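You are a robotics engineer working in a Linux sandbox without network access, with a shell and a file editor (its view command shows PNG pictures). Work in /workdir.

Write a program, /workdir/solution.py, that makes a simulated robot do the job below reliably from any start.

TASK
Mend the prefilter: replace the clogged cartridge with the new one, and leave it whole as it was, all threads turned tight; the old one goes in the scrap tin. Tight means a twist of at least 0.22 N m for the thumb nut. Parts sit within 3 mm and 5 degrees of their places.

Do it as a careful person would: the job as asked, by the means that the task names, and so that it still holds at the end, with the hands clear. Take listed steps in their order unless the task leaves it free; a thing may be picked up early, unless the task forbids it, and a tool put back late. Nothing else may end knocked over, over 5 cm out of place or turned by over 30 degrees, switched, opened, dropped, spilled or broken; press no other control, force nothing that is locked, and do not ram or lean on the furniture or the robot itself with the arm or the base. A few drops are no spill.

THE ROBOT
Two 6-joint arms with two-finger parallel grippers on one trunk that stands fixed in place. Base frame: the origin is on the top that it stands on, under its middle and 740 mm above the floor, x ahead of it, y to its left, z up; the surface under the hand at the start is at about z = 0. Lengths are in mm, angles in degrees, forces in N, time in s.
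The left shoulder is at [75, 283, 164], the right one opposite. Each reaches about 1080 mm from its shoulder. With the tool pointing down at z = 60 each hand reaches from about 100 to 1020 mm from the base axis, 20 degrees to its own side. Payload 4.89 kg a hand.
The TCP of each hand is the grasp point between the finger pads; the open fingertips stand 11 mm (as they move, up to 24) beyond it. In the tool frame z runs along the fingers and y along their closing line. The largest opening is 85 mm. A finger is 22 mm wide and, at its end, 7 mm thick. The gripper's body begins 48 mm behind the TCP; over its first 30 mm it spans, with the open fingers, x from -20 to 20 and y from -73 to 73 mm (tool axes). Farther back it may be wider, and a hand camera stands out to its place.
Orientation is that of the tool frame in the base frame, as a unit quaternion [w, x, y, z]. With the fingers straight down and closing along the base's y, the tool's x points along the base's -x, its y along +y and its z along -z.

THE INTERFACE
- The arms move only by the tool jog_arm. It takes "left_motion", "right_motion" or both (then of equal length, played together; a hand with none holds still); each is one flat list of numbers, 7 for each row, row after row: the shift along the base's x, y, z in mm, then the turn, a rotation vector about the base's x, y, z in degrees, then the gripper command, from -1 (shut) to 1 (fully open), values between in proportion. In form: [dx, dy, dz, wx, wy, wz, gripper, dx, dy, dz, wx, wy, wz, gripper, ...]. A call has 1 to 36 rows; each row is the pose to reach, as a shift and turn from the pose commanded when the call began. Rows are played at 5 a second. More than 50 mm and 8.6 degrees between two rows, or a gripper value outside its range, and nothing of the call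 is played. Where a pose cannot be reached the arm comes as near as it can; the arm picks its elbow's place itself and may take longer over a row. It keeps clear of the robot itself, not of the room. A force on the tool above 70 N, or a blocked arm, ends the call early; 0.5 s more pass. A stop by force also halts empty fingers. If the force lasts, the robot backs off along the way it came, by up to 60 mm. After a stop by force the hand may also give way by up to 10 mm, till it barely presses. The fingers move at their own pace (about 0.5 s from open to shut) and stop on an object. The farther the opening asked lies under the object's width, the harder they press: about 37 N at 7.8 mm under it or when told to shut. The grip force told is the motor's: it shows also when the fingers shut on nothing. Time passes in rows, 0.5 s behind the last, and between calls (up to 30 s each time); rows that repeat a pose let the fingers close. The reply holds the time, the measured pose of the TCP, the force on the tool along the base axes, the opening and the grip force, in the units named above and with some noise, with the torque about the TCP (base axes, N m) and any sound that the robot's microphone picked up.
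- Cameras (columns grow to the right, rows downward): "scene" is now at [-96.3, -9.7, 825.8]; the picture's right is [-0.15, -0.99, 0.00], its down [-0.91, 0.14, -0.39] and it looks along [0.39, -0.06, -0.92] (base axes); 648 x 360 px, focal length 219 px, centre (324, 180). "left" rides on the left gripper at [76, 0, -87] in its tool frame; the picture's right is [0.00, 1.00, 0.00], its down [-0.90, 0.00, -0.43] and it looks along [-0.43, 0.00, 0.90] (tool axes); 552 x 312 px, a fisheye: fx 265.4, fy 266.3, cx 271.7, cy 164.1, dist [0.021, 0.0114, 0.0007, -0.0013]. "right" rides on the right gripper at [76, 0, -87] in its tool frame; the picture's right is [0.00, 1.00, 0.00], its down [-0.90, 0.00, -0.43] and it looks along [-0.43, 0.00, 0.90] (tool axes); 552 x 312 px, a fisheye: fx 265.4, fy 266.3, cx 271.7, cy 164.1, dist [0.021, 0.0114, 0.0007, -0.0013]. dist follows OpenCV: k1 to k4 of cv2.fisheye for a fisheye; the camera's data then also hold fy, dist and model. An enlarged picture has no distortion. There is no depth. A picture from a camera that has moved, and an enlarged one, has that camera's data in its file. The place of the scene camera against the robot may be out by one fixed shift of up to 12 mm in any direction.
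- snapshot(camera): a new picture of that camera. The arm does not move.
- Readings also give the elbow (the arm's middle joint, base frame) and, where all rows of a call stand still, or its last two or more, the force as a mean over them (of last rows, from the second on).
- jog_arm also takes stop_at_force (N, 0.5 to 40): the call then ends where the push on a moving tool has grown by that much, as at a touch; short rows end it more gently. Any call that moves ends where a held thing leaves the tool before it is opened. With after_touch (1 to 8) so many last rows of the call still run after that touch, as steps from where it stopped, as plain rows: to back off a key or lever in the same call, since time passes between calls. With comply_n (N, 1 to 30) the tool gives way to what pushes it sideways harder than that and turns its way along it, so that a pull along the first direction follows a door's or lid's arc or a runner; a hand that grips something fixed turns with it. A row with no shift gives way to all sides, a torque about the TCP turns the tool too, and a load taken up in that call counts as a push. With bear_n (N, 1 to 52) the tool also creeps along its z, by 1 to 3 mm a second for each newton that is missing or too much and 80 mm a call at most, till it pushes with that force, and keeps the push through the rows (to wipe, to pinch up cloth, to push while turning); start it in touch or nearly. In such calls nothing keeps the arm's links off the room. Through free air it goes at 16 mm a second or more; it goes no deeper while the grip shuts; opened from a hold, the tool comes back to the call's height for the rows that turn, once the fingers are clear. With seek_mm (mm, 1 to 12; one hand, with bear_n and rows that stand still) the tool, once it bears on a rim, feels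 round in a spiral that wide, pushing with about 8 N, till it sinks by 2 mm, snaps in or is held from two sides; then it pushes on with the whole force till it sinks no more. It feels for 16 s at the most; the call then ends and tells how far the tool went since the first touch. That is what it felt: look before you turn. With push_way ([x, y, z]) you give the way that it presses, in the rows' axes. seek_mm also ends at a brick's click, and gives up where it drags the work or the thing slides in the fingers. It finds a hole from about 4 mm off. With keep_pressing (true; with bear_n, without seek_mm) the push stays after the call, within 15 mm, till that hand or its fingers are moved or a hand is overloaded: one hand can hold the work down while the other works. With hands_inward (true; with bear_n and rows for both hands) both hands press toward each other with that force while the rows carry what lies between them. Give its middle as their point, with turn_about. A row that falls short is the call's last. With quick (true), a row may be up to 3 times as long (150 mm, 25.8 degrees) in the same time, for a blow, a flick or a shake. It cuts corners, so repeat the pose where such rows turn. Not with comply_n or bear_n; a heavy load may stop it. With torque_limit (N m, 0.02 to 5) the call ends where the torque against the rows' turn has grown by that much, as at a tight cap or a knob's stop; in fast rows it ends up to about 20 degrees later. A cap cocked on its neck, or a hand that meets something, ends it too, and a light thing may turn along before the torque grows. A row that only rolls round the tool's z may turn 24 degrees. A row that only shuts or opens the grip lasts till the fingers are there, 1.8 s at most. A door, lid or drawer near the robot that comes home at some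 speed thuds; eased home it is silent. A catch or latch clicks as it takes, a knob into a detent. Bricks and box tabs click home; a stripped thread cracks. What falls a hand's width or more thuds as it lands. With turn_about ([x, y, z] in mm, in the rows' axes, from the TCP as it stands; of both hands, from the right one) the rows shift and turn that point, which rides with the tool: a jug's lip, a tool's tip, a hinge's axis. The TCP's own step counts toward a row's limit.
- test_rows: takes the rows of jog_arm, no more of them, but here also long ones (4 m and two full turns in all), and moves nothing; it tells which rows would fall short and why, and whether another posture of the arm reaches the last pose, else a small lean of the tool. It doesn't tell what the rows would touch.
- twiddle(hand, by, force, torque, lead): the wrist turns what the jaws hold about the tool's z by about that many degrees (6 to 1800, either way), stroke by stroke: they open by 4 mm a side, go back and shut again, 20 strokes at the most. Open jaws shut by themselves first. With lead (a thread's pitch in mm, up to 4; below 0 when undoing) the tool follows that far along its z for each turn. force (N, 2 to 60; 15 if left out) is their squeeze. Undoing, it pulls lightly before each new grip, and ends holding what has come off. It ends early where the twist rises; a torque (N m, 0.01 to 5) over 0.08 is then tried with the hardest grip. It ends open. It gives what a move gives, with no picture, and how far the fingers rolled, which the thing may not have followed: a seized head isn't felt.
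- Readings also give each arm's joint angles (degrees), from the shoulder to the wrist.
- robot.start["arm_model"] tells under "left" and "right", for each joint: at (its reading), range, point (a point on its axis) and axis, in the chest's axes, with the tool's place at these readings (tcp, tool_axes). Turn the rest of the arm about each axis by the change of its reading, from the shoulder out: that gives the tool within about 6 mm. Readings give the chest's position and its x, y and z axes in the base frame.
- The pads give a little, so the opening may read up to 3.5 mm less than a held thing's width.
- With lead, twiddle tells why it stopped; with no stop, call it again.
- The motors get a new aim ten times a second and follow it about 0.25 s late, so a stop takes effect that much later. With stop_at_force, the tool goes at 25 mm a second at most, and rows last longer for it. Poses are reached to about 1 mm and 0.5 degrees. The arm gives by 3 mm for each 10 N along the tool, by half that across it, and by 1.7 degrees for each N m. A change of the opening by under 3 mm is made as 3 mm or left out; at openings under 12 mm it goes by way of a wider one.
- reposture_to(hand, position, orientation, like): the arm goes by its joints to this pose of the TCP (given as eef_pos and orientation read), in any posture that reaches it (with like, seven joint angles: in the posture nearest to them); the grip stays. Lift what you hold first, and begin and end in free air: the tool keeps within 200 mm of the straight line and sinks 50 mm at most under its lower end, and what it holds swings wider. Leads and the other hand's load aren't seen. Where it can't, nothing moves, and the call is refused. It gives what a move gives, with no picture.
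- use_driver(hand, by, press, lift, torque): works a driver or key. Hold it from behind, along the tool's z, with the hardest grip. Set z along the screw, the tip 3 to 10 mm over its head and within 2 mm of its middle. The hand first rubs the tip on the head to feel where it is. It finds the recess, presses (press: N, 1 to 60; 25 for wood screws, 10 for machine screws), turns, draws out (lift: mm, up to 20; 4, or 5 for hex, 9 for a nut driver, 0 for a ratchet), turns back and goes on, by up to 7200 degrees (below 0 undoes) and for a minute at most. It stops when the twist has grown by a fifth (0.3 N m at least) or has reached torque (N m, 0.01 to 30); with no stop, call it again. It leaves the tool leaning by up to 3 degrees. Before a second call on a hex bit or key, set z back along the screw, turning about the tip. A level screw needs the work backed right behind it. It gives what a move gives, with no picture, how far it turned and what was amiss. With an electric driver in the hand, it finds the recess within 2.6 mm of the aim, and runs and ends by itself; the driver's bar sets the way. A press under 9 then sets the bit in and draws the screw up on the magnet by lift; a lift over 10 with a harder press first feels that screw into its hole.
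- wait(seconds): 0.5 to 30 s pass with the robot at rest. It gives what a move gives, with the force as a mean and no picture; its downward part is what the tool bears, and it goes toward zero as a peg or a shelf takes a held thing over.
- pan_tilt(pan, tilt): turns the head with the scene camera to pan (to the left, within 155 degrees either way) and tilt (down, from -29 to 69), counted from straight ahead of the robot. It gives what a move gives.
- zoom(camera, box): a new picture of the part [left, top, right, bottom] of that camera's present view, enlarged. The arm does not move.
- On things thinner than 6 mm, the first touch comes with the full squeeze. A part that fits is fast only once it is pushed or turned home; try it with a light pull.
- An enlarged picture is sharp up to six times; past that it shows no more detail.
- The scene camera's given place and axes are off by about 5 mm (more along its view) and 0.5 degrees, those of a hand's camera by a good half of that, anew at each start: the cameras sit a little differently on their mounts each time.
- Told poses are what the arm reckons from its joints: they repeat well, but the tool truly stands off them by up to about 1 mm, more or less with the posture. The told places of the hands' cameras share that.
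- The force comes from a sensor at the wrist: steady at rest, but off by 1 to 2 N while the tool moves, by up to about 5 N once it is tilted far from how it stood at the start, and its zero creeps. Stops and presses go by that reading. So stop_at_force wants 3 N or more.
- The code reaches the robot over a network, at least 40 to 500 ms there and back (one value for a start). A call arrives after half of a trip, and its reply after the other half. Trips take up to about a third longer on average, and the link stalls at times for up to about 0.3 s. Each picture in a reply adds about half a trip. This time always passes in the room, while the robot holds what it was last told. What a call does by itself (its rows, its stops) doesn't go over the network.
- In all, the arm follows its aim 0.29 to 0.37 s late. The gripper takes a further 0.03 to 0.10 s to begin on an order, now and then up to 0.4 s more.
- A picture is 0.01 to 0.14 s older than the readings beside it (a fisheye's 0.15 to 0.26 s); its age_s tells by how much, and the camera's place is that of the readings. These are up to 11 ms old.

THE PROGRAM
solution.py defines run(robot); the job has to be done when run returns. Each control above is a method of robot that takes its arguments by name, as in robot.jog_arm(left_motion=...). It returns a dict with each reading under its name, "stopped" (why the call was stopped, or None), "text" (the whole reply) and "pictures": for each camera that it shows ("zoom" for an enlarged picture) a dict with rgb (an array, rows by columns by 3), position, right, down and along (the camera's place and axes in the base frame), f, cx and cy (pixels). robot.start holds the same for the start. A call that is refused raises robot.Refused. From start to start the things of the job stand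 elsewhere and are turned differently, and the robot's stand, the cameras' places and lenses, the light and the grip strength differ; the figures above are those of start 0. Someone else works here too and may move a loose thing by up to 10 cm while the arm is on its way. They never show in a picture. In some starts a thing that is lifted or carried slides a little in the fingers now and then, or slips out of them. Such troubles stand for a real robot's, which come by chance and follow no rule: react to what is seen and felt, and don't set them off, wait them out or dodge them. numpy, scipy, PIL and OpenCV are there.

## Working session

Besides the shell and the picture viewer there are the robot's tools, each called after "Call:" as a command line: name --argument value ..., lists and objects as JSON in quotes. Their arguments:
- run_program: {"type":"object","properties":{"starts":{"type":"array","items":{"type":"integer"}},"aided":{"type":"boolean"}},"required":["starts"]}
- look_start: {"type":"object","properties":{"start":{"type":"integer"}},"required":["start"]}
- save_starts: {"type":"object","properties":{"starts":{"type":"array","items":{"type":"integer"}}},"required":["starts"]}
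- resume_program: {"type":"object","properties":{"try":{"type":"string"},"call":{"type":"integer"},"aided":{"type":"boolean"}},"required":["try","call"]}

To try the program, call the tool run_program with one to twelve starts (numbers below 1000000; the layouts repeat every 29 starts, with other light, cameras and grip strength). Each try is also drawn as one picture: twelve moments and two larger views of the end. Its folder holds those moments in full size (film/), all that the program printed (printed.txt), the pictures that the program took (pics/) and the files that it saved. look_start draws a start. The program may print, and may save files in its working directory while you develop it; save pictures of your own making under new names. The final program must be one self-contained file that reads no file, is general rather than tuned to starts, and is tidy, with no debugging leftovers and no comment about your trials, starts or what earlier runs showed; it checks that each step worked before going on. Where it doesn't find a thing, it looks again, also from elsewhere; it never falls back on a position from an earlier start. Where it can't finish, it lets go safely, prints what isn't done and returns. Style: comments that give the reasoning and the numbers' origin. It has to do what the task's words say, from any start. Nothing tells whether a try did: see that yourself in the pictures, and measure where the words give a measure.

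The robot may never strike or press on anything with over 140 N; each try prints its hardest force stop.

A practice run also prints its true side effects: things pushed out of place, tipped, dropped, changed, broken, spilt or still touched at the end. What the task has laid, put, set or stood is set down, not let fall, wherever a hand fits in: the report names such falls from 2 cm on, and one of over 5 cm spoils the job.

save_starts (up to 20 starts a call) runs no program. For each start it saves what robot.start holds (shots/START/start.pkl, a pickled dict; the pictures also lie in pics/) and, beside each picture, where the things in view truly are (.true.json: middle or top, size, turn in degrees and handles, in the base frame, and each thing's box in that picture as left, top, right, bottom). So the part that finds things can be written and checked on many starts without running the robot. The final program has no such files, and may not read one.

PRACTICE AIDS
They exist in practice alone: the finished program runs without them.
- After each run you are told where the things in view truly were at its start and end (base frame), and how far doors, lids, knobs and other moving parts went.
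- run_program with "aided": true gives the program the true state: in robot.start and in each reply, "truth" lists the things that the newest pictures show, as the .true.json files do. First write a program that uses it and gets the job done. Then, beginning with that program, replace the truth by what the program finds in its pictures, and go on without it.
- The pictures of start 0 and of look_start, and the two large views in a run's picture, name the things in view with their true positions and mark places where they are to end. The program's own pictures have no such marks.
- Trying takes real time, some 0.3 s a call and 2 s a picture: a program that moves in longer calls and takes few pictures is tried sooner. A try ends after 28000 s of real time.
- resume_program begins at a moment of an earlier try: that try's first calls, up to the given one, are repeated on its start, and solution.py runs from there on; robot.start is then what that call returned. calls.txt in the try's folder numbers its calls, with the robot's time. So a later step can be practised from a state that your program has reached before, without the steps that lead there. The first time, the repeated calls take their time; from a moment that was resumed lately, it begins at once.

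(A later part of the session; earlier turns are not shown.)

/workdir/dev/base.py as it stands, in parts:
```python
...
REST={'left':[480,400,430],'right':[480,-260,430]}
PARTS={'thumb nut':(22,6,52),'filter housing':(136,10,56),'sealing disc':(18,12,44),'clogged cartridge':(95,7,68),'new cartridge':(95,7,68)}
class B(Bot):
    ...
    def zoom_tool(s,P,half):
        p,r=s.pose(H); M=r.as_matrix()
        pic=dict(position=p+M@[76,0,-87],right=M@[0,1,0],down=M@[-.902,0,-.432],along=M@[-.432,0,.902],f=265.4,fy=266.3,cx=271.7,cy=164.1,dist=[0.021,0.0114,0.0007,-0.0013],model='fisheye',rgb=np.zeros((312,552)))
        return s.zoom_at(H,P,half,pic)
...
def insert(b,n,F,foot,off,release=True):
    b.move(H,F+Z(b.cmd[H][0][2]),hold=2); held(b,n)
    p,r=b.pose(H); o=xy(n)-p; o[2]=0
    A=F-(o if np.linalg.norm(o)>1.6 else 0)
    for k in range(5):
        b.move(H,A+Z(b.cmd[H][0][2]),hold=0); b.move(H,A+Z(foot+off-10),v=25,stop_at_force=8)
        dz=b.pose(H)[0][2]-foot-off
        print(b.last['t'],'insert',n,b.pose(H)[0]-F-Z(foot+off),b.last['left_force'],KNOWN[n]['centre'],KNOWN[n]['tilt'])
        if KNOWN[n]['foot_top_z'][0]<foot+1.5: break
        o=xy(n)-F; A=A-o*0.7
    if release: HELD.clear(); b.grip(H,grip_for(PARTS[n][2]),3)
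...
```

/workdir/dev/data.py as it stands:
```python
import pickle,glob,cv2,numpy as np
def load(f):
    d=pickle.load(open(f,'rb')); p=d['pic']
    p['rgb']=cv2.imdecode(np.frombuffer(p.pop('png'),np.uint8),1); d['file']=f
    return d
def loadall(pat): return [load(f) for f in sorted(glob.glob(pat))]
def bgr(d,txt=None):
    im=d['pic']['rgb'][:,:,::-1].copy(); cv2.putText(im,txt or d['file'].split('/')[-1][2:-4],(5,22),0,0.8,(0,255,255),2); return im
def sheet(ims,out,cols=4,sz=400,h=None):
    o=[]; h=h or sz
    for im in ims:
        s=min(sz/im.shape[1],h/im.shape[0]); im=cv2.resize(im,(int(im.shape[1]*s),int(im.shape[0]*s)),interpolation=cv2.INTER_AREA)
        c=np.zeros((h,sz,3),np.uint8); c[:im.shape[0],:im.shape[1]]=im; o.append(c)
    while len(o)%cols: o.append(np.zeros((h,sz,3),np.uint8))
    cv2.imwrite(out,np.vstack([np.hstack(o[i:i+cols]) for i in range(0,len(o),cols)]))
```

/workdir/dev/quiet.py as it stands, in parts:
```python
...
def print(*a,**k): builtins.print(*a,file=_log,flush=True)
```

View /tmp/a.png

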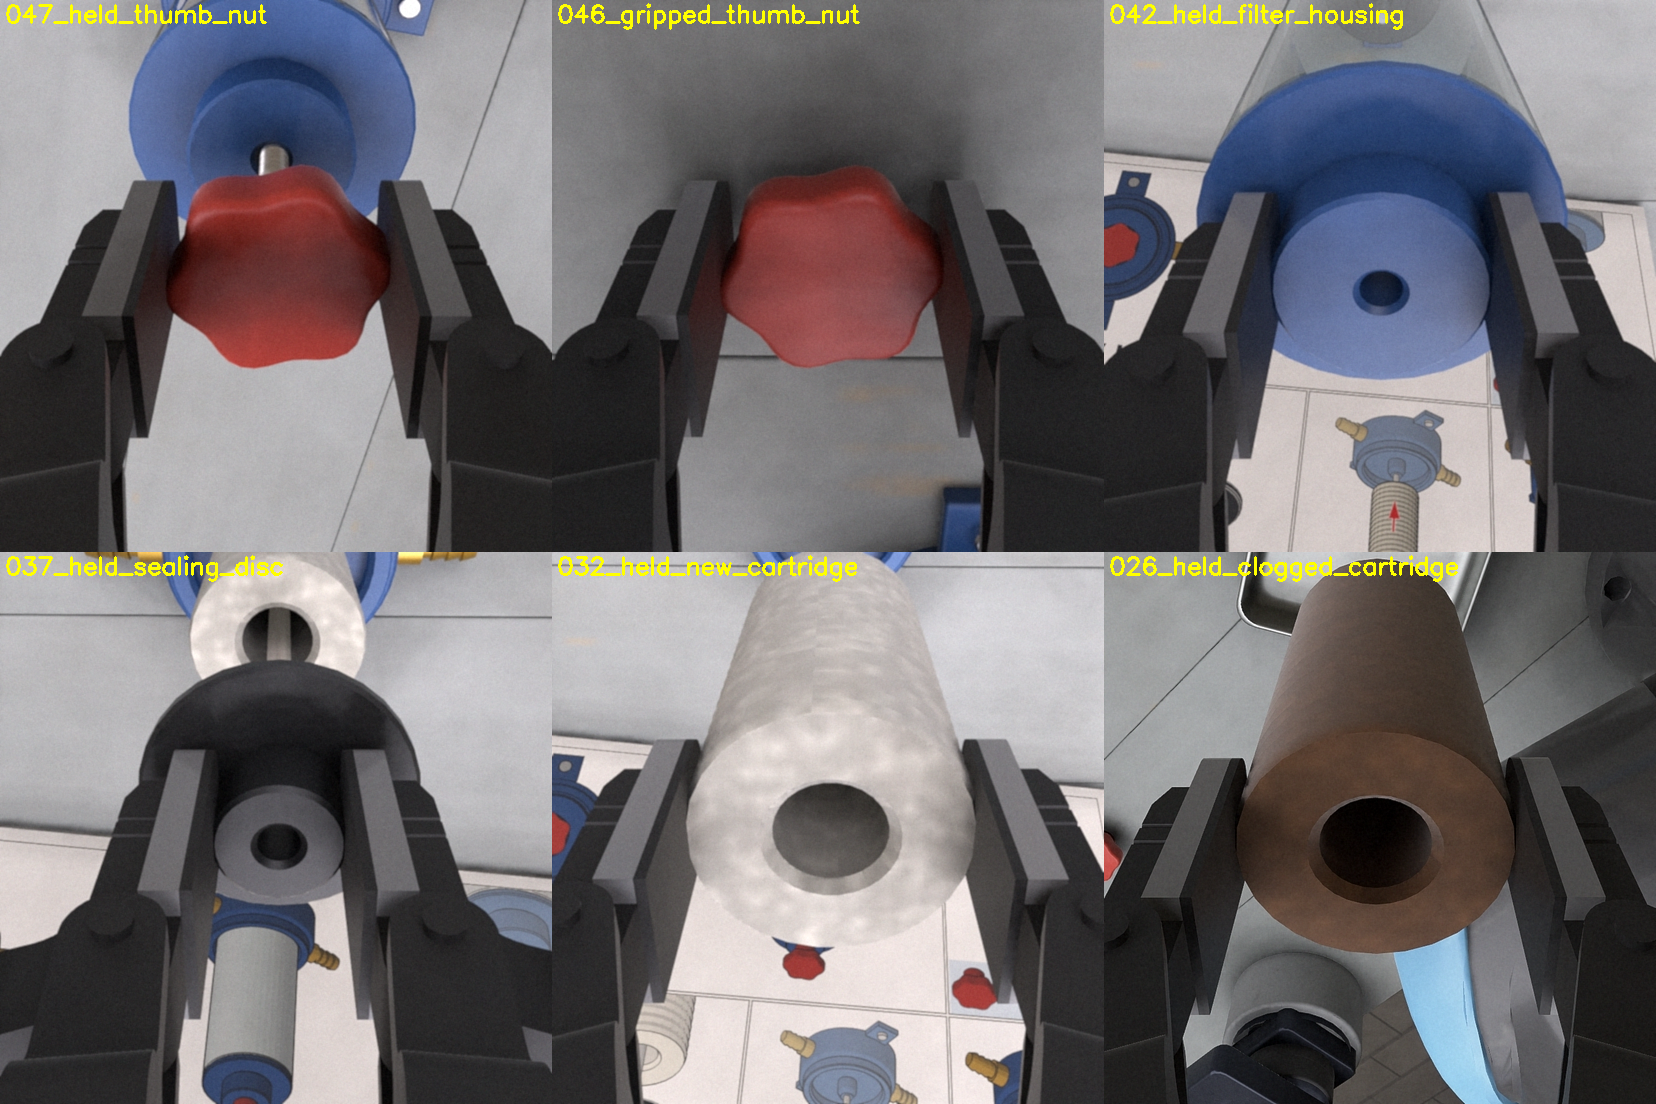

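```bash
mkdir -p /workdir/src && cd /workdir && cat > dev/v1.py <<'E'
import cv2, numpy as np
from collections import namedtuple
from scipy.optimize import least_squares
from scipy.spatial.transform import Rotation
Part = namedtuple('Part', 'name colour height solids edges seat reach width')
NUT = Part('thumb nut','red',22,((9,0,11),(16,11,21)),((17.3,21.0,'far',1.5),(17.3,12.0,'near',1.5)),162,6,37.6)
HOUSING = Part('housing','blue',136,((32.5,118,121),(18,121,135)),((33,118,'near',0),(32.6,121,'far',0),(17.4,136,'all',0),(4.6,136,'all',0)),26,10,36.1)
DISC = Part('sealing disc','black',18,((25,0,4),(11,4,17)),((25,0,'near',0),(25,4,'far',0),(10.6,18,'all',0),(4.5,18,'all',0)),121,12,22.0)
OLD = Part('clogged cartridge','brown',95,((24,0,95),),((24,95,'all',0),(9.7,93,'all',0),(24,0,'near',0),(24,95,'flanks',0)),26,7,47.9)
NEW = OLD._replace(name='new cartridge',colour='white')
def turn(v): return Rotation.from_rotvec(v,degrees=True).as_matrix()
class View:
    def __init__(self, picture, hand=None):
        self.picture=picture
        self.eye=np.array(picture['position'],float)
        self.axes=np.array([picture[k] for k in('right','down','along')],float)
        self.hand=hand   # (tcp, tool matrix, opening)
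        self.log=cv2.GaussianBlur(np.log(picture['rgb'].astype(np.float32)+12),(0,0),0.8)
        self.error=np.zeros(6)
    def camera(self,error=None):
        if self.hand is None: return self.eye,self.axes
        error=self.error if error is None else error
        tool=self.hand[1]
        return self.eye+tool@error[:3], self.axes@turn(tool@error[3:]).T
    def project(self,points,error=None):
        eye,axes=self.camera(error); p=self.picture
        x,y,z=np.moveaxis((points-eye)@axes.T,-1,0)
        if p.get('model')=='fisheye':
            r=np.hypot(x,y)+1e-9; a=np.arctan2(r,z)
            scale=a*np.polyval([*p['dist'][::-1],1],a*a)/r
        else: scale=1/np.maximum(z,1e-3)
        return np.stack([p['f']*x*scale+p['cx'],p.get('fy',p['f'])*y*scale+p['cy']],-1)
    def sees(self,points,error=None):
        uv=self.project(points,error); h,w=self.log.shape[:2]
        seen=(uv>3).all(-1)&(uv<(w-4,h-4)).all(-1)
        if self.hand is not None:
            tcp,tool,opening=self.hand
            eye=(self.camera(error)[0]-tcp)@tool; ray=(points-tcp)@tool-eye
            with np.errstate(divide='ignore',invalid='ignore'):
                enter=(13-eye[0])/ray[...,0]
                leave=np.minimum(np.minimum((-13-eye[0])/ray[...,0],(24-eye[2])/np.maximum(ray[...,2],1e-6)),1)
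            seen&=~((enter>0)&(enter<leave)&(np.abs(eye[1]+leave*ray[...,1])>opening/2-1.5))
        return seen
    def sample(self,image,uv):
        uv=uv.astype(np.float32)
        return cv2.remap(image,uv[...,0],uv[...,1],cv2.INTER_LINEAR,borderMode=cv2.BORDER_REPLICATE)
def outline(part,eye):
    points,ways,ids=[],[],[]
    for k,(radius,height,side,lobe) in enumerate(part.edges):
        if side=='flanks':
            spread=np.arccos(min(1,radius/np.hypot(*eye[:2])))
            a=np.repeat(np.arctan2(eye[1],eye[0])+np.array([spread,-spread]),20)
            p=np.c_[radius*np.cos(a),radius*np.sin(a),np.tile(np.linspace(4,height-4,20),2)]
            way=np.tile([0,0,1.],(40,1)); keep=np.full(40,spread>0.5)
        else:
            a=np.radians(np.arange(0,360,5 if radius>8 else 10)); r=radius+lobe*np.cos(6*a)
            p=np.c_[r*np.cos(a),r*np.sin(a),np.full(len(a),height)]
            way=np.roll(p,-1,0)-np.roll(p,1,0); way/=np.linalg.norm(way,axis=1,keepdims=True)
            ray=eye-p; facing=(way[:,1]*ray[:,0]-way[:,0]*ray[:,1])/np.linalg.norm(ray,axis=1)
            keep={'all':facing>-2,'near':facing>0.05,'far':facing<-0.05}[side]
            for r,low,high in part.solids:
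                if low+1e-6<high and high>height+3.5:
                    for z in np.linspace(max(low,height+3.5),high,4):
                        at=p[:,:2]+ray[:,:2]*((z-height)/ray[:,2:])
                        keep&=np.hypot(*at.T)>r+(1 if r<radius-3 else -2)
        points.append(p[keep]); ways.append(way[keep]); ids.append(np.full(keep.sum(),k))
    return np.concatenate(points),np.concatenate(ways),np.concatenate(ids)
def match(view,part,state,window):
    foot,axes,error=state[:3],turn(state[3:6]),view.error+state[6:]
    eye=view.camera(error)[0]
    local,ways,ids=outline(part,(eye-foot)@axes)
    points=foot+local@axes.T
    seen=view.sees(points,error); local,points,ways,ids=local[seen],points[seen],ways[seen]@axes.T,ids[seen]
    if len(local)<10: return None
    uv=view.project(points,error); along=view.project(points+0.1*ways,error)-uv
    normal=along[:,::-1]*(1,-1)/(np.linalg.norm(along,axis=1,keepdims=True)+1e-9)
    pixel=np.linalg.norm(foot+axes[:,2]*part.height-eye)/view.picture['f']
    span=max(window/pixel,2.0); steps=np.arange(-np.ceil(span)-1,np.ceil(span)+1.1,0.5)
    profile=view.sample(view.log,uv[:,None]+steps[:,None]*normal[:,None])
    slope=np.linalg.norm(profile[:,2:]-profile[:,:-2],axis=2); steps=steps[1:-1]
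    peak=(slope[:,1:-1]>=slope[:,2:])&(slope[:,1:-1]>slope[:,:-2])
    merit=peak*np.sqrt(slope[:,1:-1])*np.exp(-(steps[1:-1]/span)**2)
    best=merit.argmax(1)+1; rows=np.arange(len(uv))
    before,top,after=(slope[rows,best+k] for k in(-1,0,1))
    offset=steps[best]+0.25*(before-after)/np.minimum(before-2*top+after,-1e-6)
    weight=(merit.max(1)>0)*top**2/(top**2+0.04**2)
    return local,uv+offset[:,None]*normal,normal*pixel,weight,ids
def fit(views,part,start,slack,windows=(4,2.5,1.5,1,1)):
    start=np.r_[start,np.zeros(12-len(start))]; slack=np.r_[slack,np.zeros(12-len(slack))]
    free=slack>0; state=start.copy()
    def misses(state):
        axes=turn(state[3:6])
        return np.concatenate([((v.project(state[:3]+m[0]@axes.T,v.error+state[6:])-m[1])*m[2]).sum(1) for v,m in found])
    for window in windows:
        found=[(v,m) for v in views if (m:=match(v,part,state,window))]
        if not found: return state,0.0
        weight=np.concatenate([m[3] for _,m in found]); soft=window/5
        def cost(values):
            state[free]=values; e=misses(state)/soft
            return np.r_[np.sign(e)*np.sqrt(weight*np.log1p(e*e)),(state-start)[free]/slack[free]]
        state[free]=least_squares(cost,state[free],method='lm',max_nfev=15*free.sum(),diff_step=None).x
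    return state,float(np.mean((weight>0.3)&(np.abs(misses(state))<0.5)))
E
cat > dev/vd.py <<'E'
import sys; sys.path.insert(0,'/workdir/dev')
from data import *
from scipy.spatial.transform import Rotation
np.set_printoptions(precision=2,suppress=True,linewidth=200)
NAMES={'thumb nut':'NUT','filter housing':'HOUSING','sealing disc':'DISC','clogged cartridge':'OLD','new cartridge':'NEW'}
def mkview(V,d):
    if 'scene' in d['tag']: return V.View(d['pic'])
    w,x,y,z=d['quat']; return V.View(d['pic'],(np.array(d['pos']),Rotation.from_quat([x,y,z,w]).as_matrix(),d['w']))
def foot(d,n):
    t=d['truth'][n]; return np.array([*t['centre'][:2],t['foot_top_z'][0]])
def draw(V,view,part,state,txt='',window=1):
    state=np.r_[state,np.zeros(12-len(state))]
    im=cv2.resize(view.picture['rgb'][:,:,::-1],None,fx=2,fy=2,interpolation=cv2.INTER_CUBIC)
    m=V.match(view,part,state,window)
    if m:
        uv=view.project(state[:3]+m[0]@V.turn(state[3:6]).T,view.error+state[6:])
        e=((uv-m[1])*m[2]).sum(1)
        for p,w,ee in zip(uv,m[3],e): cv2.circle(im,tuple(int(round((c*2+.5)*8)) for c in p),16,(0,255,0) if w>.3 and abs(ee)<.5 else (0,255,255) if w>.3 else (255,0,255),-1,cv2.LINE_AA,3)
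    cv2.putText(im,txt,(5,35),0,1.1,(0,255,255),2); return im
E
cat > /tmp/t1.py <<'E'
import sys; sys.path.insert(0,'/workdir/dev')
from vd import *; import v1 as V, time
TOP=V.Part('f','red',184,((17,173,184),(18,147,162)),((17.3,183,'far',1.5),(17.3,174,'near',1.5),(33,144,'near',0),(32.6,147,'far',0)),0,0,0)
ims=[]
for r in sorted(glob.glob('runs/019_*')):
    D=loadall(r+'/d_*_calib.pkl')
    for h in('right','left'):
        ds=[d for d in D if d['hand']==h]
        if not ds: continue
        vs=[mkview(V,d) for d in ds]; F=foot(ds[0],'thumb nut'); F[2]=0
        t=time.time()
        s,q=V.fit(vs,TOP,np.r_[F,0,0,30],[5,5,0.7,0,0,20,3,3,3,.5,.5,.5],(5,4,2.5,1.5,1,1))
        told=(vs[0].eye-vs[0].hand[0])@vs[0].hand[1]
        print(r[-8:],h,s[:3]-F,s[5].round(1),s[6:],'cam',told+s[6:9],round(q,2),round(time.time()-t,1))
        if len(ims)<6: ims+=[draw(V,v,TOP,s) for v in vs[:3]]
sheet(ims,'/tmp/a.png',3,640)
E
python3 /tmp/t1.py
```

```text
_start14 right [-0.03 -0.47  0.13] 32.0 [-1.89  1.35  1.89  0.27  0.22 -0.07] cam [ 74.81   0.8  -83.41] 0.73 0.3
_start14 left [ 2.68 -1.05  0.47] 26.5 [-6.42  0.43  7.61  0.44  0.1  -0.04] cam [ 68.69  -0.52 -80.19] 0.7 0.3
_start19 right [ 1.31  0.09 -0.19] 24.3 [-2.06  1.37 -3.29  0.01 -0.2   0.1 ] cam [ 73.96   1.6  -88.64] 0.75 0.4
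_start19 left [-0.17  1.41  0.01] 33.7 [ 1.16  0.91  0.96 -0.24  0.39 -0.16] cam [ 77.73   2.51 -86.79] 0.68 0.3
9_start2 right [-0.59 -0.72 -0.  ] 31.2 [ 0.36  0.88  0.8   0.02  0.2  -0.01] cam [ 77.23   0.65 -84.94] 0.69 0.3
9_start2 left [-0.3  -1.39 -0.29] 26.1 [ 0.15  0.46 -5.1   0.07 -0.15 -0.09] cam [ 76.05  -0.74 -93.  ] 0.65 0.3
_start28 right [-0.45  0.4  -0.13] 37.1 [ 0.16 -0.63 -2.4   0.03 -0.11 -0.  ] cam [ 76.46  -0.23 -87.8 ] 0.69 0.3
_start28 left [-1.42  0.81  0.46] 29.3 [-2.84 -0.99  7.6   0.09 -0.02 -0.1 ] cam [ 74.56  -0.09 -80.  ] 0.71 0.3
_start40 right [ 0.17  0.28 -0.28] 33.2 [ 1.1  -0.7  -2.58 -0.09  0.12  0.08] cam [ 77.06  -0.44 -87.99] 0.76 0.3
_start40 left [-1.12  1.63 -0.02] 24.3 [ 1.24  3.62 -0.22 -0.21 -0.02 -0.25] cam [ 78.31   5.32 -87.96] 0.66 0.3
_start41 right [-0.01 -0.03  0.25] 27.2 [-3.23 -0.57  5.   -0.11 -0.2   0.04] cam [ 72.64  -0.77 -80.45] 0.76 0.3
_start41 left [0.39 1.45 0.13] 27.9 [-0.6   4.59  2.24 -0.   -0.1  -0.04] cam [ 74.51   5.31 -85.36] 0.7 0.4
_start44 right [ 1.36 -0.11  0.28] 33.9 [ 1.07  3.43  4.58 -0.12 -0.23 -0.15] cam [ 76.7    3.4  -80.77] 0.68 0.4
_start44 left [1.27 1.04 0.12] 24.6 [-2.88  0.61  2.89 -0.11  0.09 -0.01] cam [ 72.02   1.81 -84.81] 0.67 0.3
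_start50 right [ 0.22 -0.42  0.09] 33.7 [ 0.57  1.13  1.63  0.11  0.1  -0.01] cam [ 76.67   1.13 -83.57] 0.69 0.3
_start50 left [0.34 1.24 0.1 ] 35.2 [ 1.84 -0.95  2.48 -0.17  0.19  0.05] cam [ 77.54   0.35 -85.32] 0.68 0.4
9_start6 right [ 0.67  0.16 -0.17] 33.9 [-3.55 -0.91 -3.87  0.34  0.16  0.19] cam [ 72.75  -0.71 -89.07] 0.69 0.4
9_start6 left [0.46 1.25 0.18] 24.8 [-0.05 -2.33  2.67  0.08  0.37  0.18] cam [ 76.15  -1.13 -85.03] 0.66 0.4
_start61 right [-0.76  0.27  0.1 ] 29.2 [-0.98  0.81  2.34  0.21  0.21  0.07] cam [ 76.02   1.31 -83.26] 0.73 0.3
_start61 left [-0.97  0.23  0.14] 27.7 [ 1.77  0.29  2.62 -0.76  0.11 -0.05] cam [ 78.94  -1.01 -85.23] 0.58 0.4
_start75 right [-0.26 -0.28  0.12] 25.1 [ 0.65  0.1   2.41  0.24 -0.02 -0.11] cam [ 77.15   0.04 -83.39] 0.69 0.4
_start75 left [ 0.11 -1.46  0.31] 25.6 [-3.    0.8   5.67 -0.54 -0.09  0.  ] cam [ 73.4   -0.3  -81.53] 0.7 0.3
```

View /tmp/a.png

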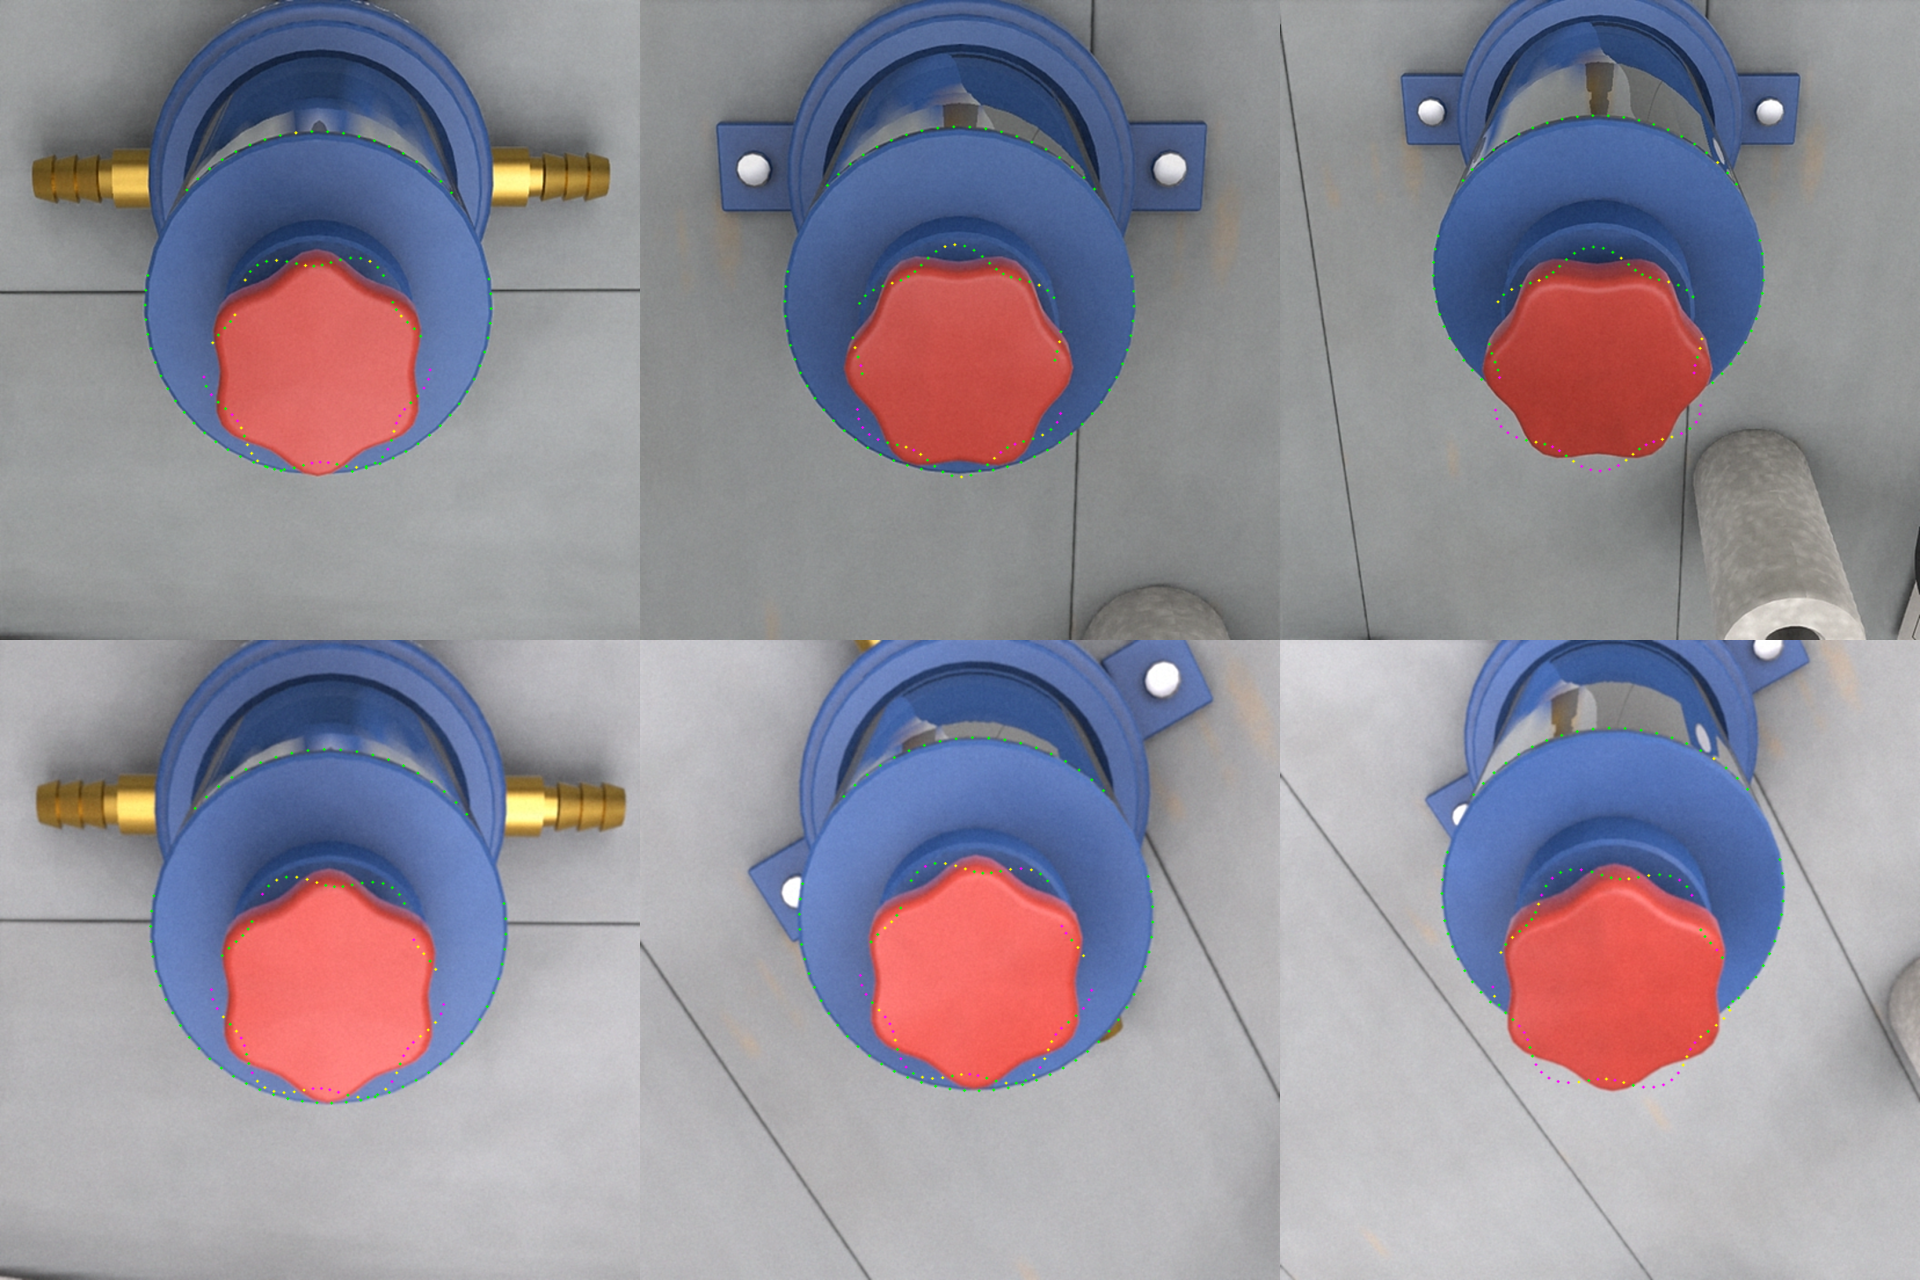

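```bash
cd /workdir && cat > dev/ba.py <<'E'
import sys; sys.path.insert(0,'/workdir/dev')
from vd import *; import v1 as V, time, pickle
G={'NUT':[[17.3,21,'far',1.5],[17.3,12,'near',1.5]],
   'HOUSING':[[33,118,'near',0],[32.6,121,'far',0],[17.4,136,'near',0],[17.4,136,'far',0],[4.8,136,'near',0],[4.8,136,'far',0]],
   'DISC':[[25,0,'near',0],[25,4,'far',0],[10.6,18,'near',0],[10.6,18,'far',0],[4.5,18,'near',0],[4.5,18,'far',0]],
   'OLD':[[24,95,'near',0],[24,95,'far',0],[9.7,93,'near',0],[9.7,93,'far',0],[24,95,'flanks',0]]}
G0={k:[list(e) for e in v] for k,v in G.items()}
idx={};n=0
for k in G:
    for j,e in enumerate(G[k]):
        for f in (0,1,3):
            if (f==3 and k!='NUT') or (f==1 and e[2]=='flanks'): continue
            idx[k,j,f]=n;n+=1
def part(k,extra=()):
    p=getattr(V,k); return p._replace(edges=tuple(map(tuple,G[k])),solids=p.solids+extra)
blocks=[]
for r in sorted(glob.glob('runs/019_*')):
    D=loadall(r+'/d_*.pkl')
    for h in('right','left'):
        ds=[d for d in D if d['hand']==h and d['tag']=='calib']
        if not ds: continue
        F=foot(ds[0],'thumb nut'); F[2]=0
        obs=[]; x=list(F)+[0]*6; sig=[5,5,.6,3,3,3,.5,.5,.5]
        def new(P,yaw,s):
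            x.extend([*P,yaw]); sig.extend([s,s,.25,10]); return len(x)-4
        a=new([0,0,162],0,.05); b=new([0,0,26],0,.3)
        for d in ds: v=mkview(V,d); obs+=[(v,'NUT',a,()),(v,'HOUSING',b,((18,147,158),))]
        last={}
        for d in D:
            if d['hand']!=h: continue
            t=d['tag'].split(' ',1)
            if t[0] in('near','gripped','seated'):
                k=NAMES[t[1]]; k='OLD' if k=='NEW' else k
                P=foot(d,t[1])-F; onrod=np.hypot(*P[:2])<5
                if t[0]=='gripped' and onrod: i=last[k]
                else:
                    yaw=0
                    if k=='NUT': yaw=d['truth'][t[1]]['yaw']+90
                    i=new(P,yaw,.3 if onrod and t[0]!='seated' else 2); last[k]=i
                obs.append((mkview(V,d),k,i,((3,P[2]*0+getattr(V,k).height-1,174-P[2]),) if onrod and k!='NUT' else ()))
        blocks.append(dict(name=r[-7:]+h,obs=obs,x=np.array(x,float),x0=np.array(x,float),sig=np.array(sig)))
def state(x,i): return np.r_[x[:3]+x[i:i+3],0,0,x[i+3],x[3:9]]
for it,win in enumerate((5,4,3,2,1.5,1,1,1,.7,.7,.7,.7)):
    S=np.zeros((n,n)); g=np.zeros(n); stats={}
    for B in blocks:
        x=B['x']; Js=[];Jg=[];E=[];W=[]
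        for v,k,i,ex in B['obs']:
            p=part(k,ex); m=V.match(v,p,state(x,i),win)
            if m is None: continue
            def res(x,loc): s=state(x,i); return ((v.project(s[:3]+loc@V.turn(s[3:6]).T,s[6:])-m[1])*m[2]).sum(1)
            e=res(x,m[0]); J=np.zeros((len(e),len(x))); K=np.zeros((len(e),n))
            for j in list(range(9))+list(range(i,i+4)):
                y=x.copy(); y[j]+=.01; J[:,j]=(res(y,m[0])-e)/.01
            if k!='NUT': J[:,i+3]=0
            ang=np.arctan2(m[0][:,1],m[0][:,0]); rad=np.c_[np.cos(ang),np.sin(ang),0*ang]
            dd={0:rad,1:np.array([0,0,1.]),3:rad*np.cos(6*ang)[:,None]}
            for f,dv in dd.items():
                de=(res(x,m[0]+.01*dv)-e)/.01
                for j in range(len(G[k])):
                    if (k,j,f) in idx: K[m[4]==j,idx[k,j,f]]=de[m[4]==j]
            for j in range(len(G[k])): stats.setdefault((k,j),[]).extend(zip(e[m[4]==j],m[3][m[4]==j]))
            soft=win/5; Js.append(J);Jg.append(K);E.append(e);W.append(m[3]/(soft**2+e*e)*.3)
        J=np.vstack(Js);K=np.vstack(Jg);e=np.concatenate(E);w=np.concatenate(W)
        A=J.T@(J*w[:,None])+np.diag(1/B['sig']**2); b=J.T@(w*e)+(x-B['x0'])/B['sig']**2; C=J.T@(K*w[:,None])
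        B['AiC']=np.linalg.solve(A,C); B['Aib']=np.linalg.solve(A,b)
        S+=K.T@(K*w[:,None])-C.T@B['AiC']; g+=K.T@(w*e)-C.T@B['Aib']
    for (k,j,f),i in idx.items():
        s=.05 if f==1 and (k,j) in(('HOUSING',3),('DISC',3),('OLD',1)) else .5
        S[i,i]+=1/s**2; g[i]+=(G[k][j][f]-G0[k][j][f])/s**2
    d=-np.linalg.solve(S,g)*(it>=3)
    for (k,j,f),i in idx.items(): G[k][j][f]+=d[i]
    for B in blocks: B['x']+=-B['Aib']-B['AiC']@d
for (k,j),s in stats.items():
    s=np.array(s); print(k,[round(float(a),2) if not isinstance(a,str) else a for a in G[k][j]],len(s),'w %.2f med|e| %.3f in %.2f'%(s[:,1].mean(),np.median(abs(s[:,0])),np.mean((abs(s[:,0])<.3)&(s[:,1]>.3))))
for B in blocks:
    v=B['obs'][0][0]; told=(v.eye-v.hand[0])@v.hand[1]; print(B['name'],B['x'][:3]-B['x0'][:3],B['x'][3:9],told+B['x'][3:6],B['x'][12].round(1))
ims=[];B=blocks[1]
for v,k,i,ex in B['obs'][6:8]+B['obs'][10:]+blocks[0]['obs'][-2:]:
    ims.append(draw(V,v,part(k,ex),state(B['x'] if any(v is o[0] for o in B['obs']) else blocks[0]['x'],i))[150:950,150:950])
sheet(ims,'/tmp/a.png',5,390)
E
time python3 dev/ba.py
```

```text
NUT [17.44, 20.87, 'far', 1.24] 5433 w 0.89 med|e| 0.067 in 0.85
NUT [17.69, 13.77, 'near', 1.26] 3972 w 0.93 med|e| 0.069 in 0.89
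HOUSING [33.02, 117.93, 'near', 0.0] 3930 w 0.91 med|e| 0.112 in 0.80
HOUSING [32.9, 121.17, 'far', 0.0] 5061 w 0.91 med|e| 0.064 in 0.86
HOUSING [17.17, 136.03, 'near', 0.0] 4895 w 0.82 med|e| 0.072 in 0.84
HOUSING [17.18, 135.96, 'far', 0.0] 2670 w 0.68 med|e| 0.088 in 0.69
HOUSING [4.61, 136.54, 'near', 0.0] 907 w 0.94 med|e| 0.116 in 0.81
HOUSING [4.52, 136.07, 'far', 0.0] 872 w 0.91 med|e| 0.050 in 0.81
OLD [23.18, 95.15, 'near', 0.0] 1455 w 0.73 med|e| 0.071 in 0.82
OLD [23.17, 94.99, 'far', 0.0] 1973 w 0.85 med|e| 0.065 in 0.82
OLD [9.47, 93.1, 'near', 0.0] 1694 w 0.96 med|e| 0.059 in 0.90
OLD [9.48, 93.06, 'far', 0.0] 1871 w 0.90 med|e| 0.053 in 0.86
OLD [23.95, 95.0, 'flanks', 0.0] 2080 w 0.82 med|e| 0.080 in 0.82
DISC [24.83, -0.51, 'near', 0.0] 1412 w 0.90 med|e| 0.065 in 0.84
DISC [24.99, 2.66, 'far', 0.0] 1417 w 0.92 med|e| 0.048 in 0.87
DISC [10.28, 17.53, 'near', 0.0] 1586 w 0.91 med|e| 0.051 in 0.87
DISC [10.19, 18.05, 'far', 0.0] 1537 w 0.82 med|e| 0.143 in 0.79
DISC [4.62, 17.97, 'near', 0.0] 903 w 0.91 med|e| 0.102 in 0.82
DISC [4.51, 17.58, 'far', 0.0] 946 w 0.81 med|e| 0.080 in 0.77
start14right [ 0.04 -0.48  0.09] [-1.08  1.3   0.46  0.24  0.1  -0.01] [ 75.62   0.75 -84.84] 0.2
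start14left [ 1.   -0.41  0.3 ] [-4.74  1.45  6.07  0.55  0.16 -0.07] [ 70.36   0.5  -81.73] -0.1
start19right [ 1.2   0.07 -0.32] [-1.64  1.69 -4.74  0.03 -0.21  0.31] [ 74.39   1.92 -90.09] -0.2
start19left [-0.08  1.49 -0.05] [ 1.79  0.5  -0.33 -0.34  0.3  -0.19] [ 78.36   2.1  -88.08] 0.2
_start2right [-0.55 -0.69 -0.07] [ 1.12  0.96 -0.68  0.01  0.09  0.08] [ 77.99   0.74 -86.42] -0.0
_start2left [-0.2  -1.31 -0.28] [ 0.82  0.2  -6.88  0.04 -0.22 -0.21] [ 76.72  -1.   -94.78] 0.2
start28right [-0.41  0.43 -0.18] [ 0.83 -0.67 -4.21  0.04 -0.18 -0.08] [ 77.13  -0.27 -89.61] 0.1
start28left [-1.3   0.89  0.32] [-2.13 -1.26  5.95  0.05 -0.1  -0.17] [ 75.27  -0.36 -81.65] 0.2
start40right [ 0.16  0.24 -0.39] [ 1.78 -0.65 -4.07 -0.09  0.04  0.13] [ 77.74  -0.4  -89.47] 0.0
start40left [-0.11 -0.93 -0.09] [ 1.11  1.15 -1.79 -0.27 -0.16 -0.04] [ 78.18   2.85 -89.54] -0.1
start41right [ 0.01 -0.08  0.06] [-2.53 -0.44  3.59 -0.08 -0.29  0.07] [ 73.34  -0.64 -81.86] -0.1
start41left [0.39 0.54 0.05] [ 0.15  3.87  0.73  0.15 -0.19 -0.36] [ 75.25   4.59 -86.87] 0.2
start44right [0.41 0.   0.13] [ 1.5   2.31  3.04 -0.2  -0.26 -0.09] [ 77.13   2.28 -82.31] -0.1
start44left [1.3  1.07 0.02] [-2.25  0.41  1.34 -0.16  0.02 -0.01] [ 72.65   1.61 -86.36] 0.2
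start50right [ 0.27 -0.37  0.04] [ 1.35  1.18  0.1   0.1  -0.01  0.04] [ 77.45   1.18 -85.1 ] -0.2
start50left [0.4  1.28 0.03] [ 2.68 -0.79  0.9  -0.14  0.08  0.1 ] [ 78.38   0.51 -86.9 ] -0.2
_start6right [ 0.22  0.18 -0.1 ] [ 1.62  0.71 -2.65  0.74 -0.71 -0.06] [ 77.92   0.91 -87.85] -1.1
_start6left [0.45 0.86 0.05] [ 0.12 -2.4   1.08  0.04  0.32  0.09] [ 76.32  -1.2  -86.62] 0.1
start61right [-0.68  0.27  0.03] [-0.26  0.56  1.19  0.15  0.08  0.1 ] [ 76.74   1.06 -84.41] -0.3
start61left [ 0.4  -0.7  -0.01] [ 0.47 -0.53 -0.08 -0.85  0.26  0.01] [ 77.65  -1.83 -87.93] 0.1
start75right [-0.24 -0.26  0.02] [ 1.6  -0.05  0.84  0.22 -0.14 -0.15] [ 78.1   -0.11 -84.96] 0.3
start75left [ 0.11 -1.39  0.16] [-2.4   0.82  4.2  -0.51 -0.17 -0.1 ] [ 74.    -0.28 -83.  ] 0.1
real	0m17.661s
user	0m27.391s
sys	0m1.659s
```

View /tmp/a.png

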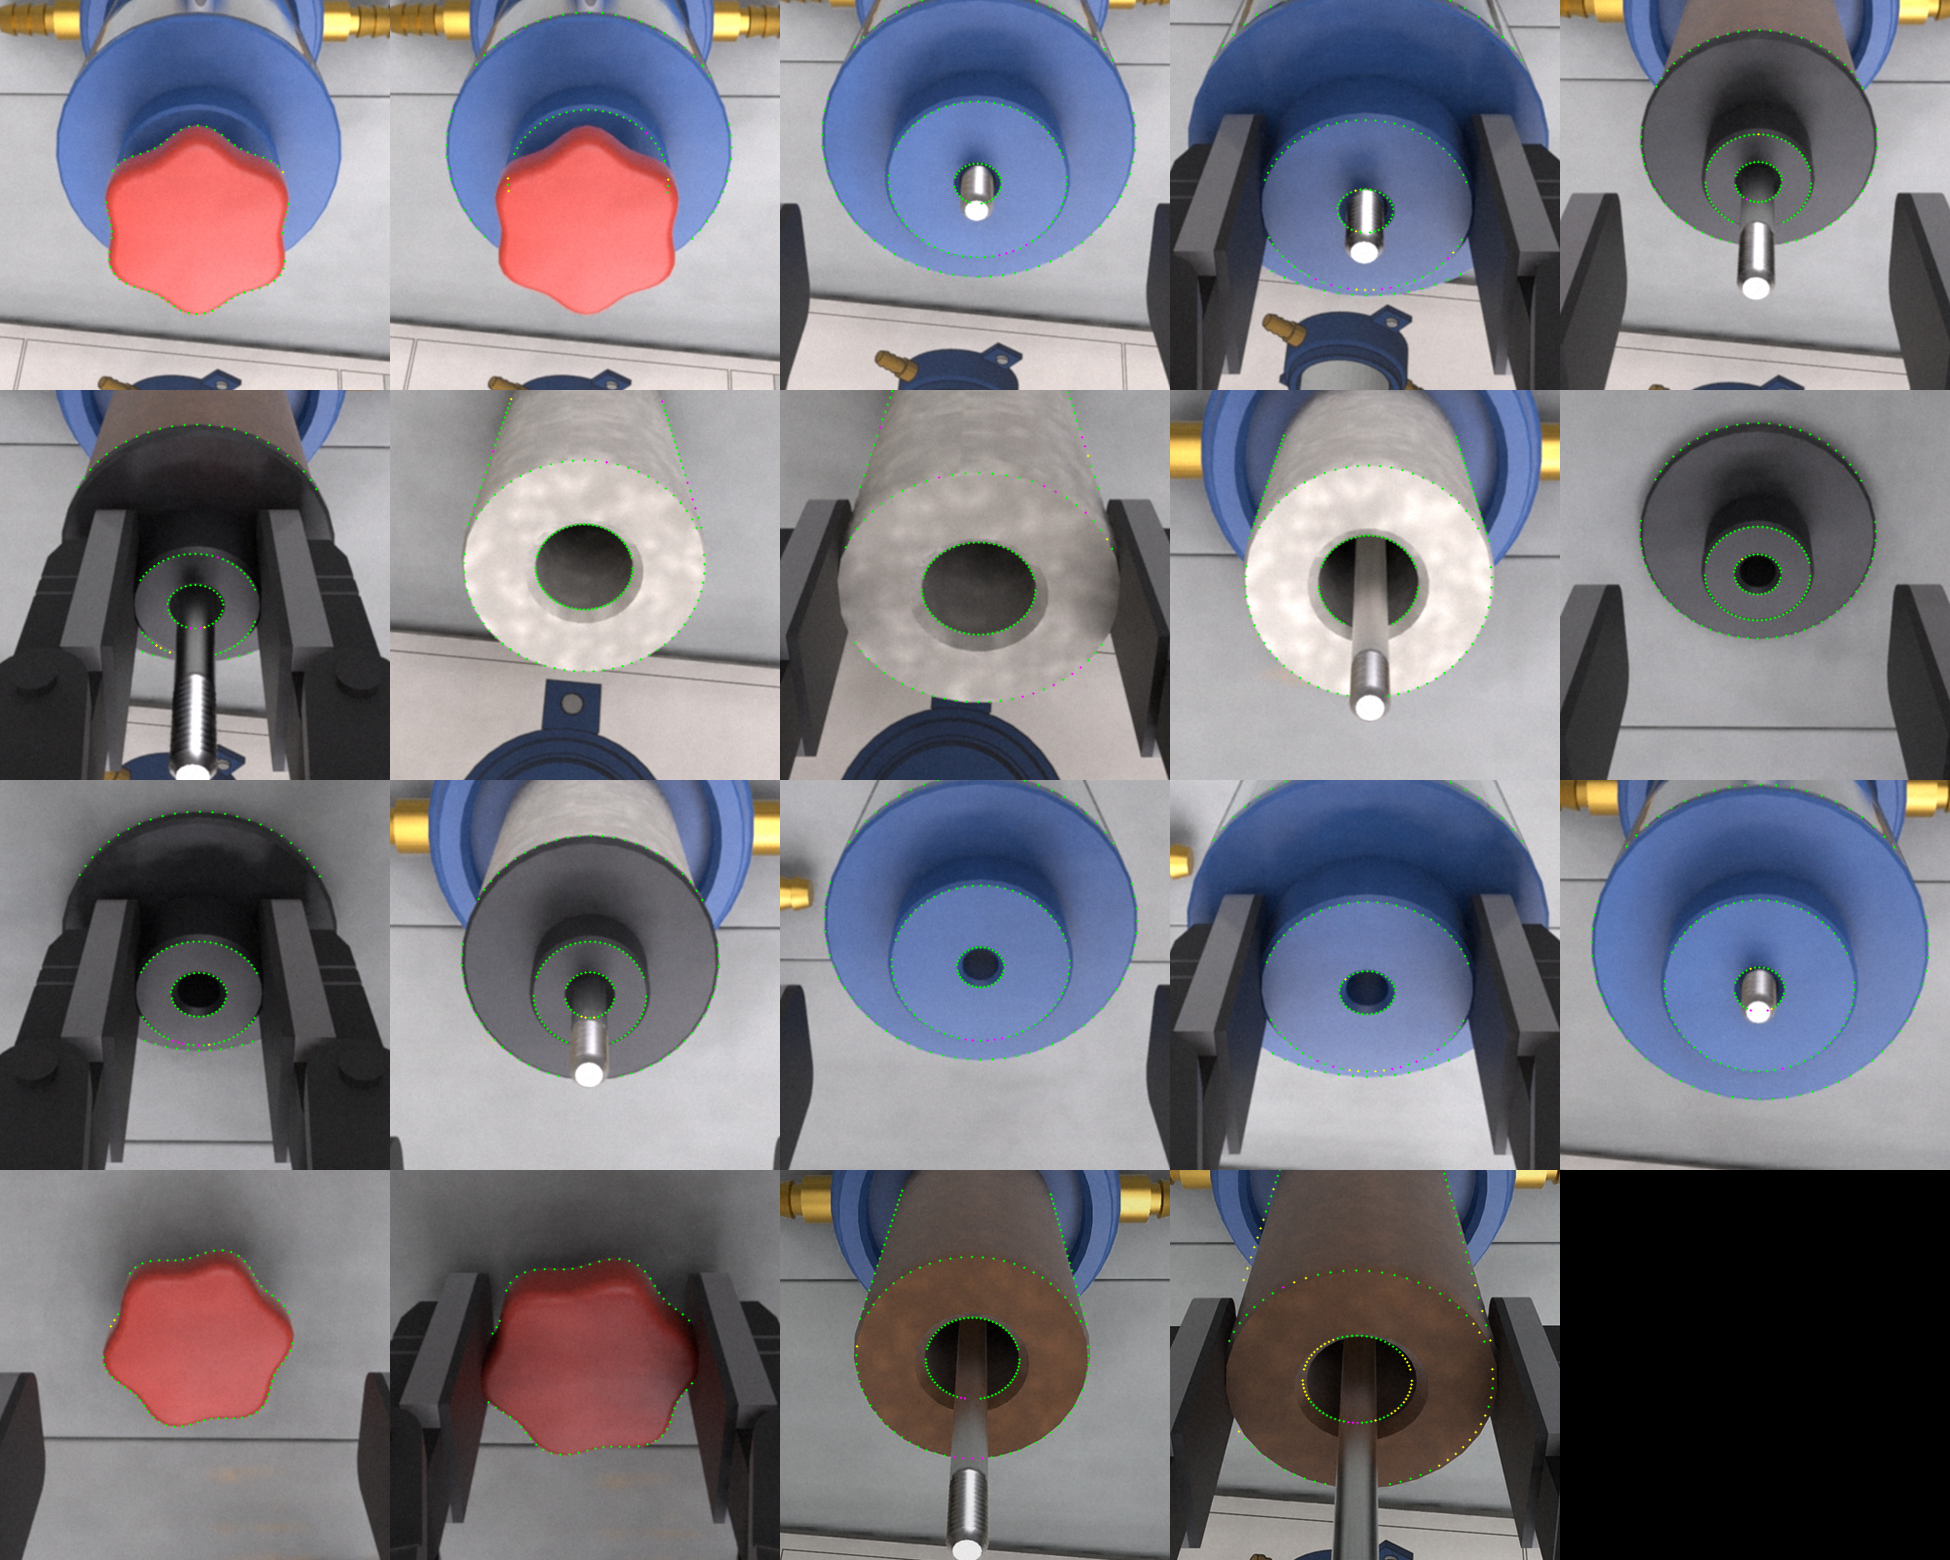

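```bash
cd /workdir && cat > /tmp/t2.py <<'E'
import sys; sys.path.insert(0,'/workdir/dev')
from vd import *; import v1 as V
FACE={'NUT':(3,13,21),'HOUSING':(20,30,121),'DISC':(13,23,4),'OLD':(13,21,95),'NEW':(13,21,95)}
st={}
for f in sorted(glob.glob('runs/01[569]_*/d_*.pkl')):
    if not any(t in f for t in('scenezoom','scenemid','far_','calib_wide','tin_after')): continue
    d=load(f); v=mkview(V,d); h,w=v.log.shape[:2]
    white=np.median(v.log[h//8:h*5//8,w//5:w*4//5].reshape(-1,3),0)
    for n,k in NAMES.items():
        if n not in d['truth'] or d['truth'][n]['tilt']>5: continue
        P=foot(d,n)
        if k in('OLD','DISC','NEW') and P[2]>20: continue
        if 'far' in d['tag'] and n not in d['tag']: continue
        if 'tin' in d['tag'] and k!='OLD': continue
        a,b,z=FACE[k]; an=np.arange(0,6.28,.3); pts=P+np.array([[r*np.cos(t),r*np.sin(t),z] for t in an for r in (a,(a+b)/2,b)])
        if not v.sees(pts).all(): continue
        c=np.median(v.sample(v.log,v.project(pts)[None])[0],0)-white
        st.setdefault(k,[]).append([c[0]-c[1],c[2]-c[1],c[0]-c[2],c.mean()])
for k,s in st.items(): print(k,len(s)); print(np.percentile(s,[0,5,50,95,100],axis=0).T)
E
python3 /tmp/t2.py
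```

```text
NUT 82
[[ 0.1   0.42  0.65  0.71  0.73]
 [-0.06 -0.05 -0.04 -0.02  0.19]
 [ 0.13  0.42  0.69  0.75  0.77]
 [-0.38 -0.22 -0.16 -0.06  0.52]]
HOUSING 82
[[-0.22 -0.2  -0.1  -0.01  0.26]
 [ 0.02  0.07  0.24  0.31  0.32]
 [-0.54 -0.5  -0.32 -0.13  0.03]
 [-0.44 -0.37 -0.29 -0.18 -0.12]]
NEW 73
[[-0.01  0.    0.03  0.04  0.04]
 [-0.05 -0.05 -0.04 -0.01  0.  ]
 [-0.01  0.01  0.06  0.08  0.08]
 [-0.11 -0.06  0.26  0.32  0.47]]
OLD 25
[[ 0.19  0.21  0.3   0.31  0.31]
 [-0.26 -0.26 -0.23 -0.15 -0.13]
 [ 0.33  0.36  0.53  0.56  0.56]
 [-0.63 -0.58 -0.47 -0.4  -0.36]]
DISC 28
[[-0.01 -0.01  0.01  0.01  0.01]
 [ 0.02  0.02  0.04  0.04  0.05]
 [-0.05 -0.04 -0.03 -0.02 -0.02]
 [-0.62 -0.61 -0.52 -0.42 -0.26]]
```

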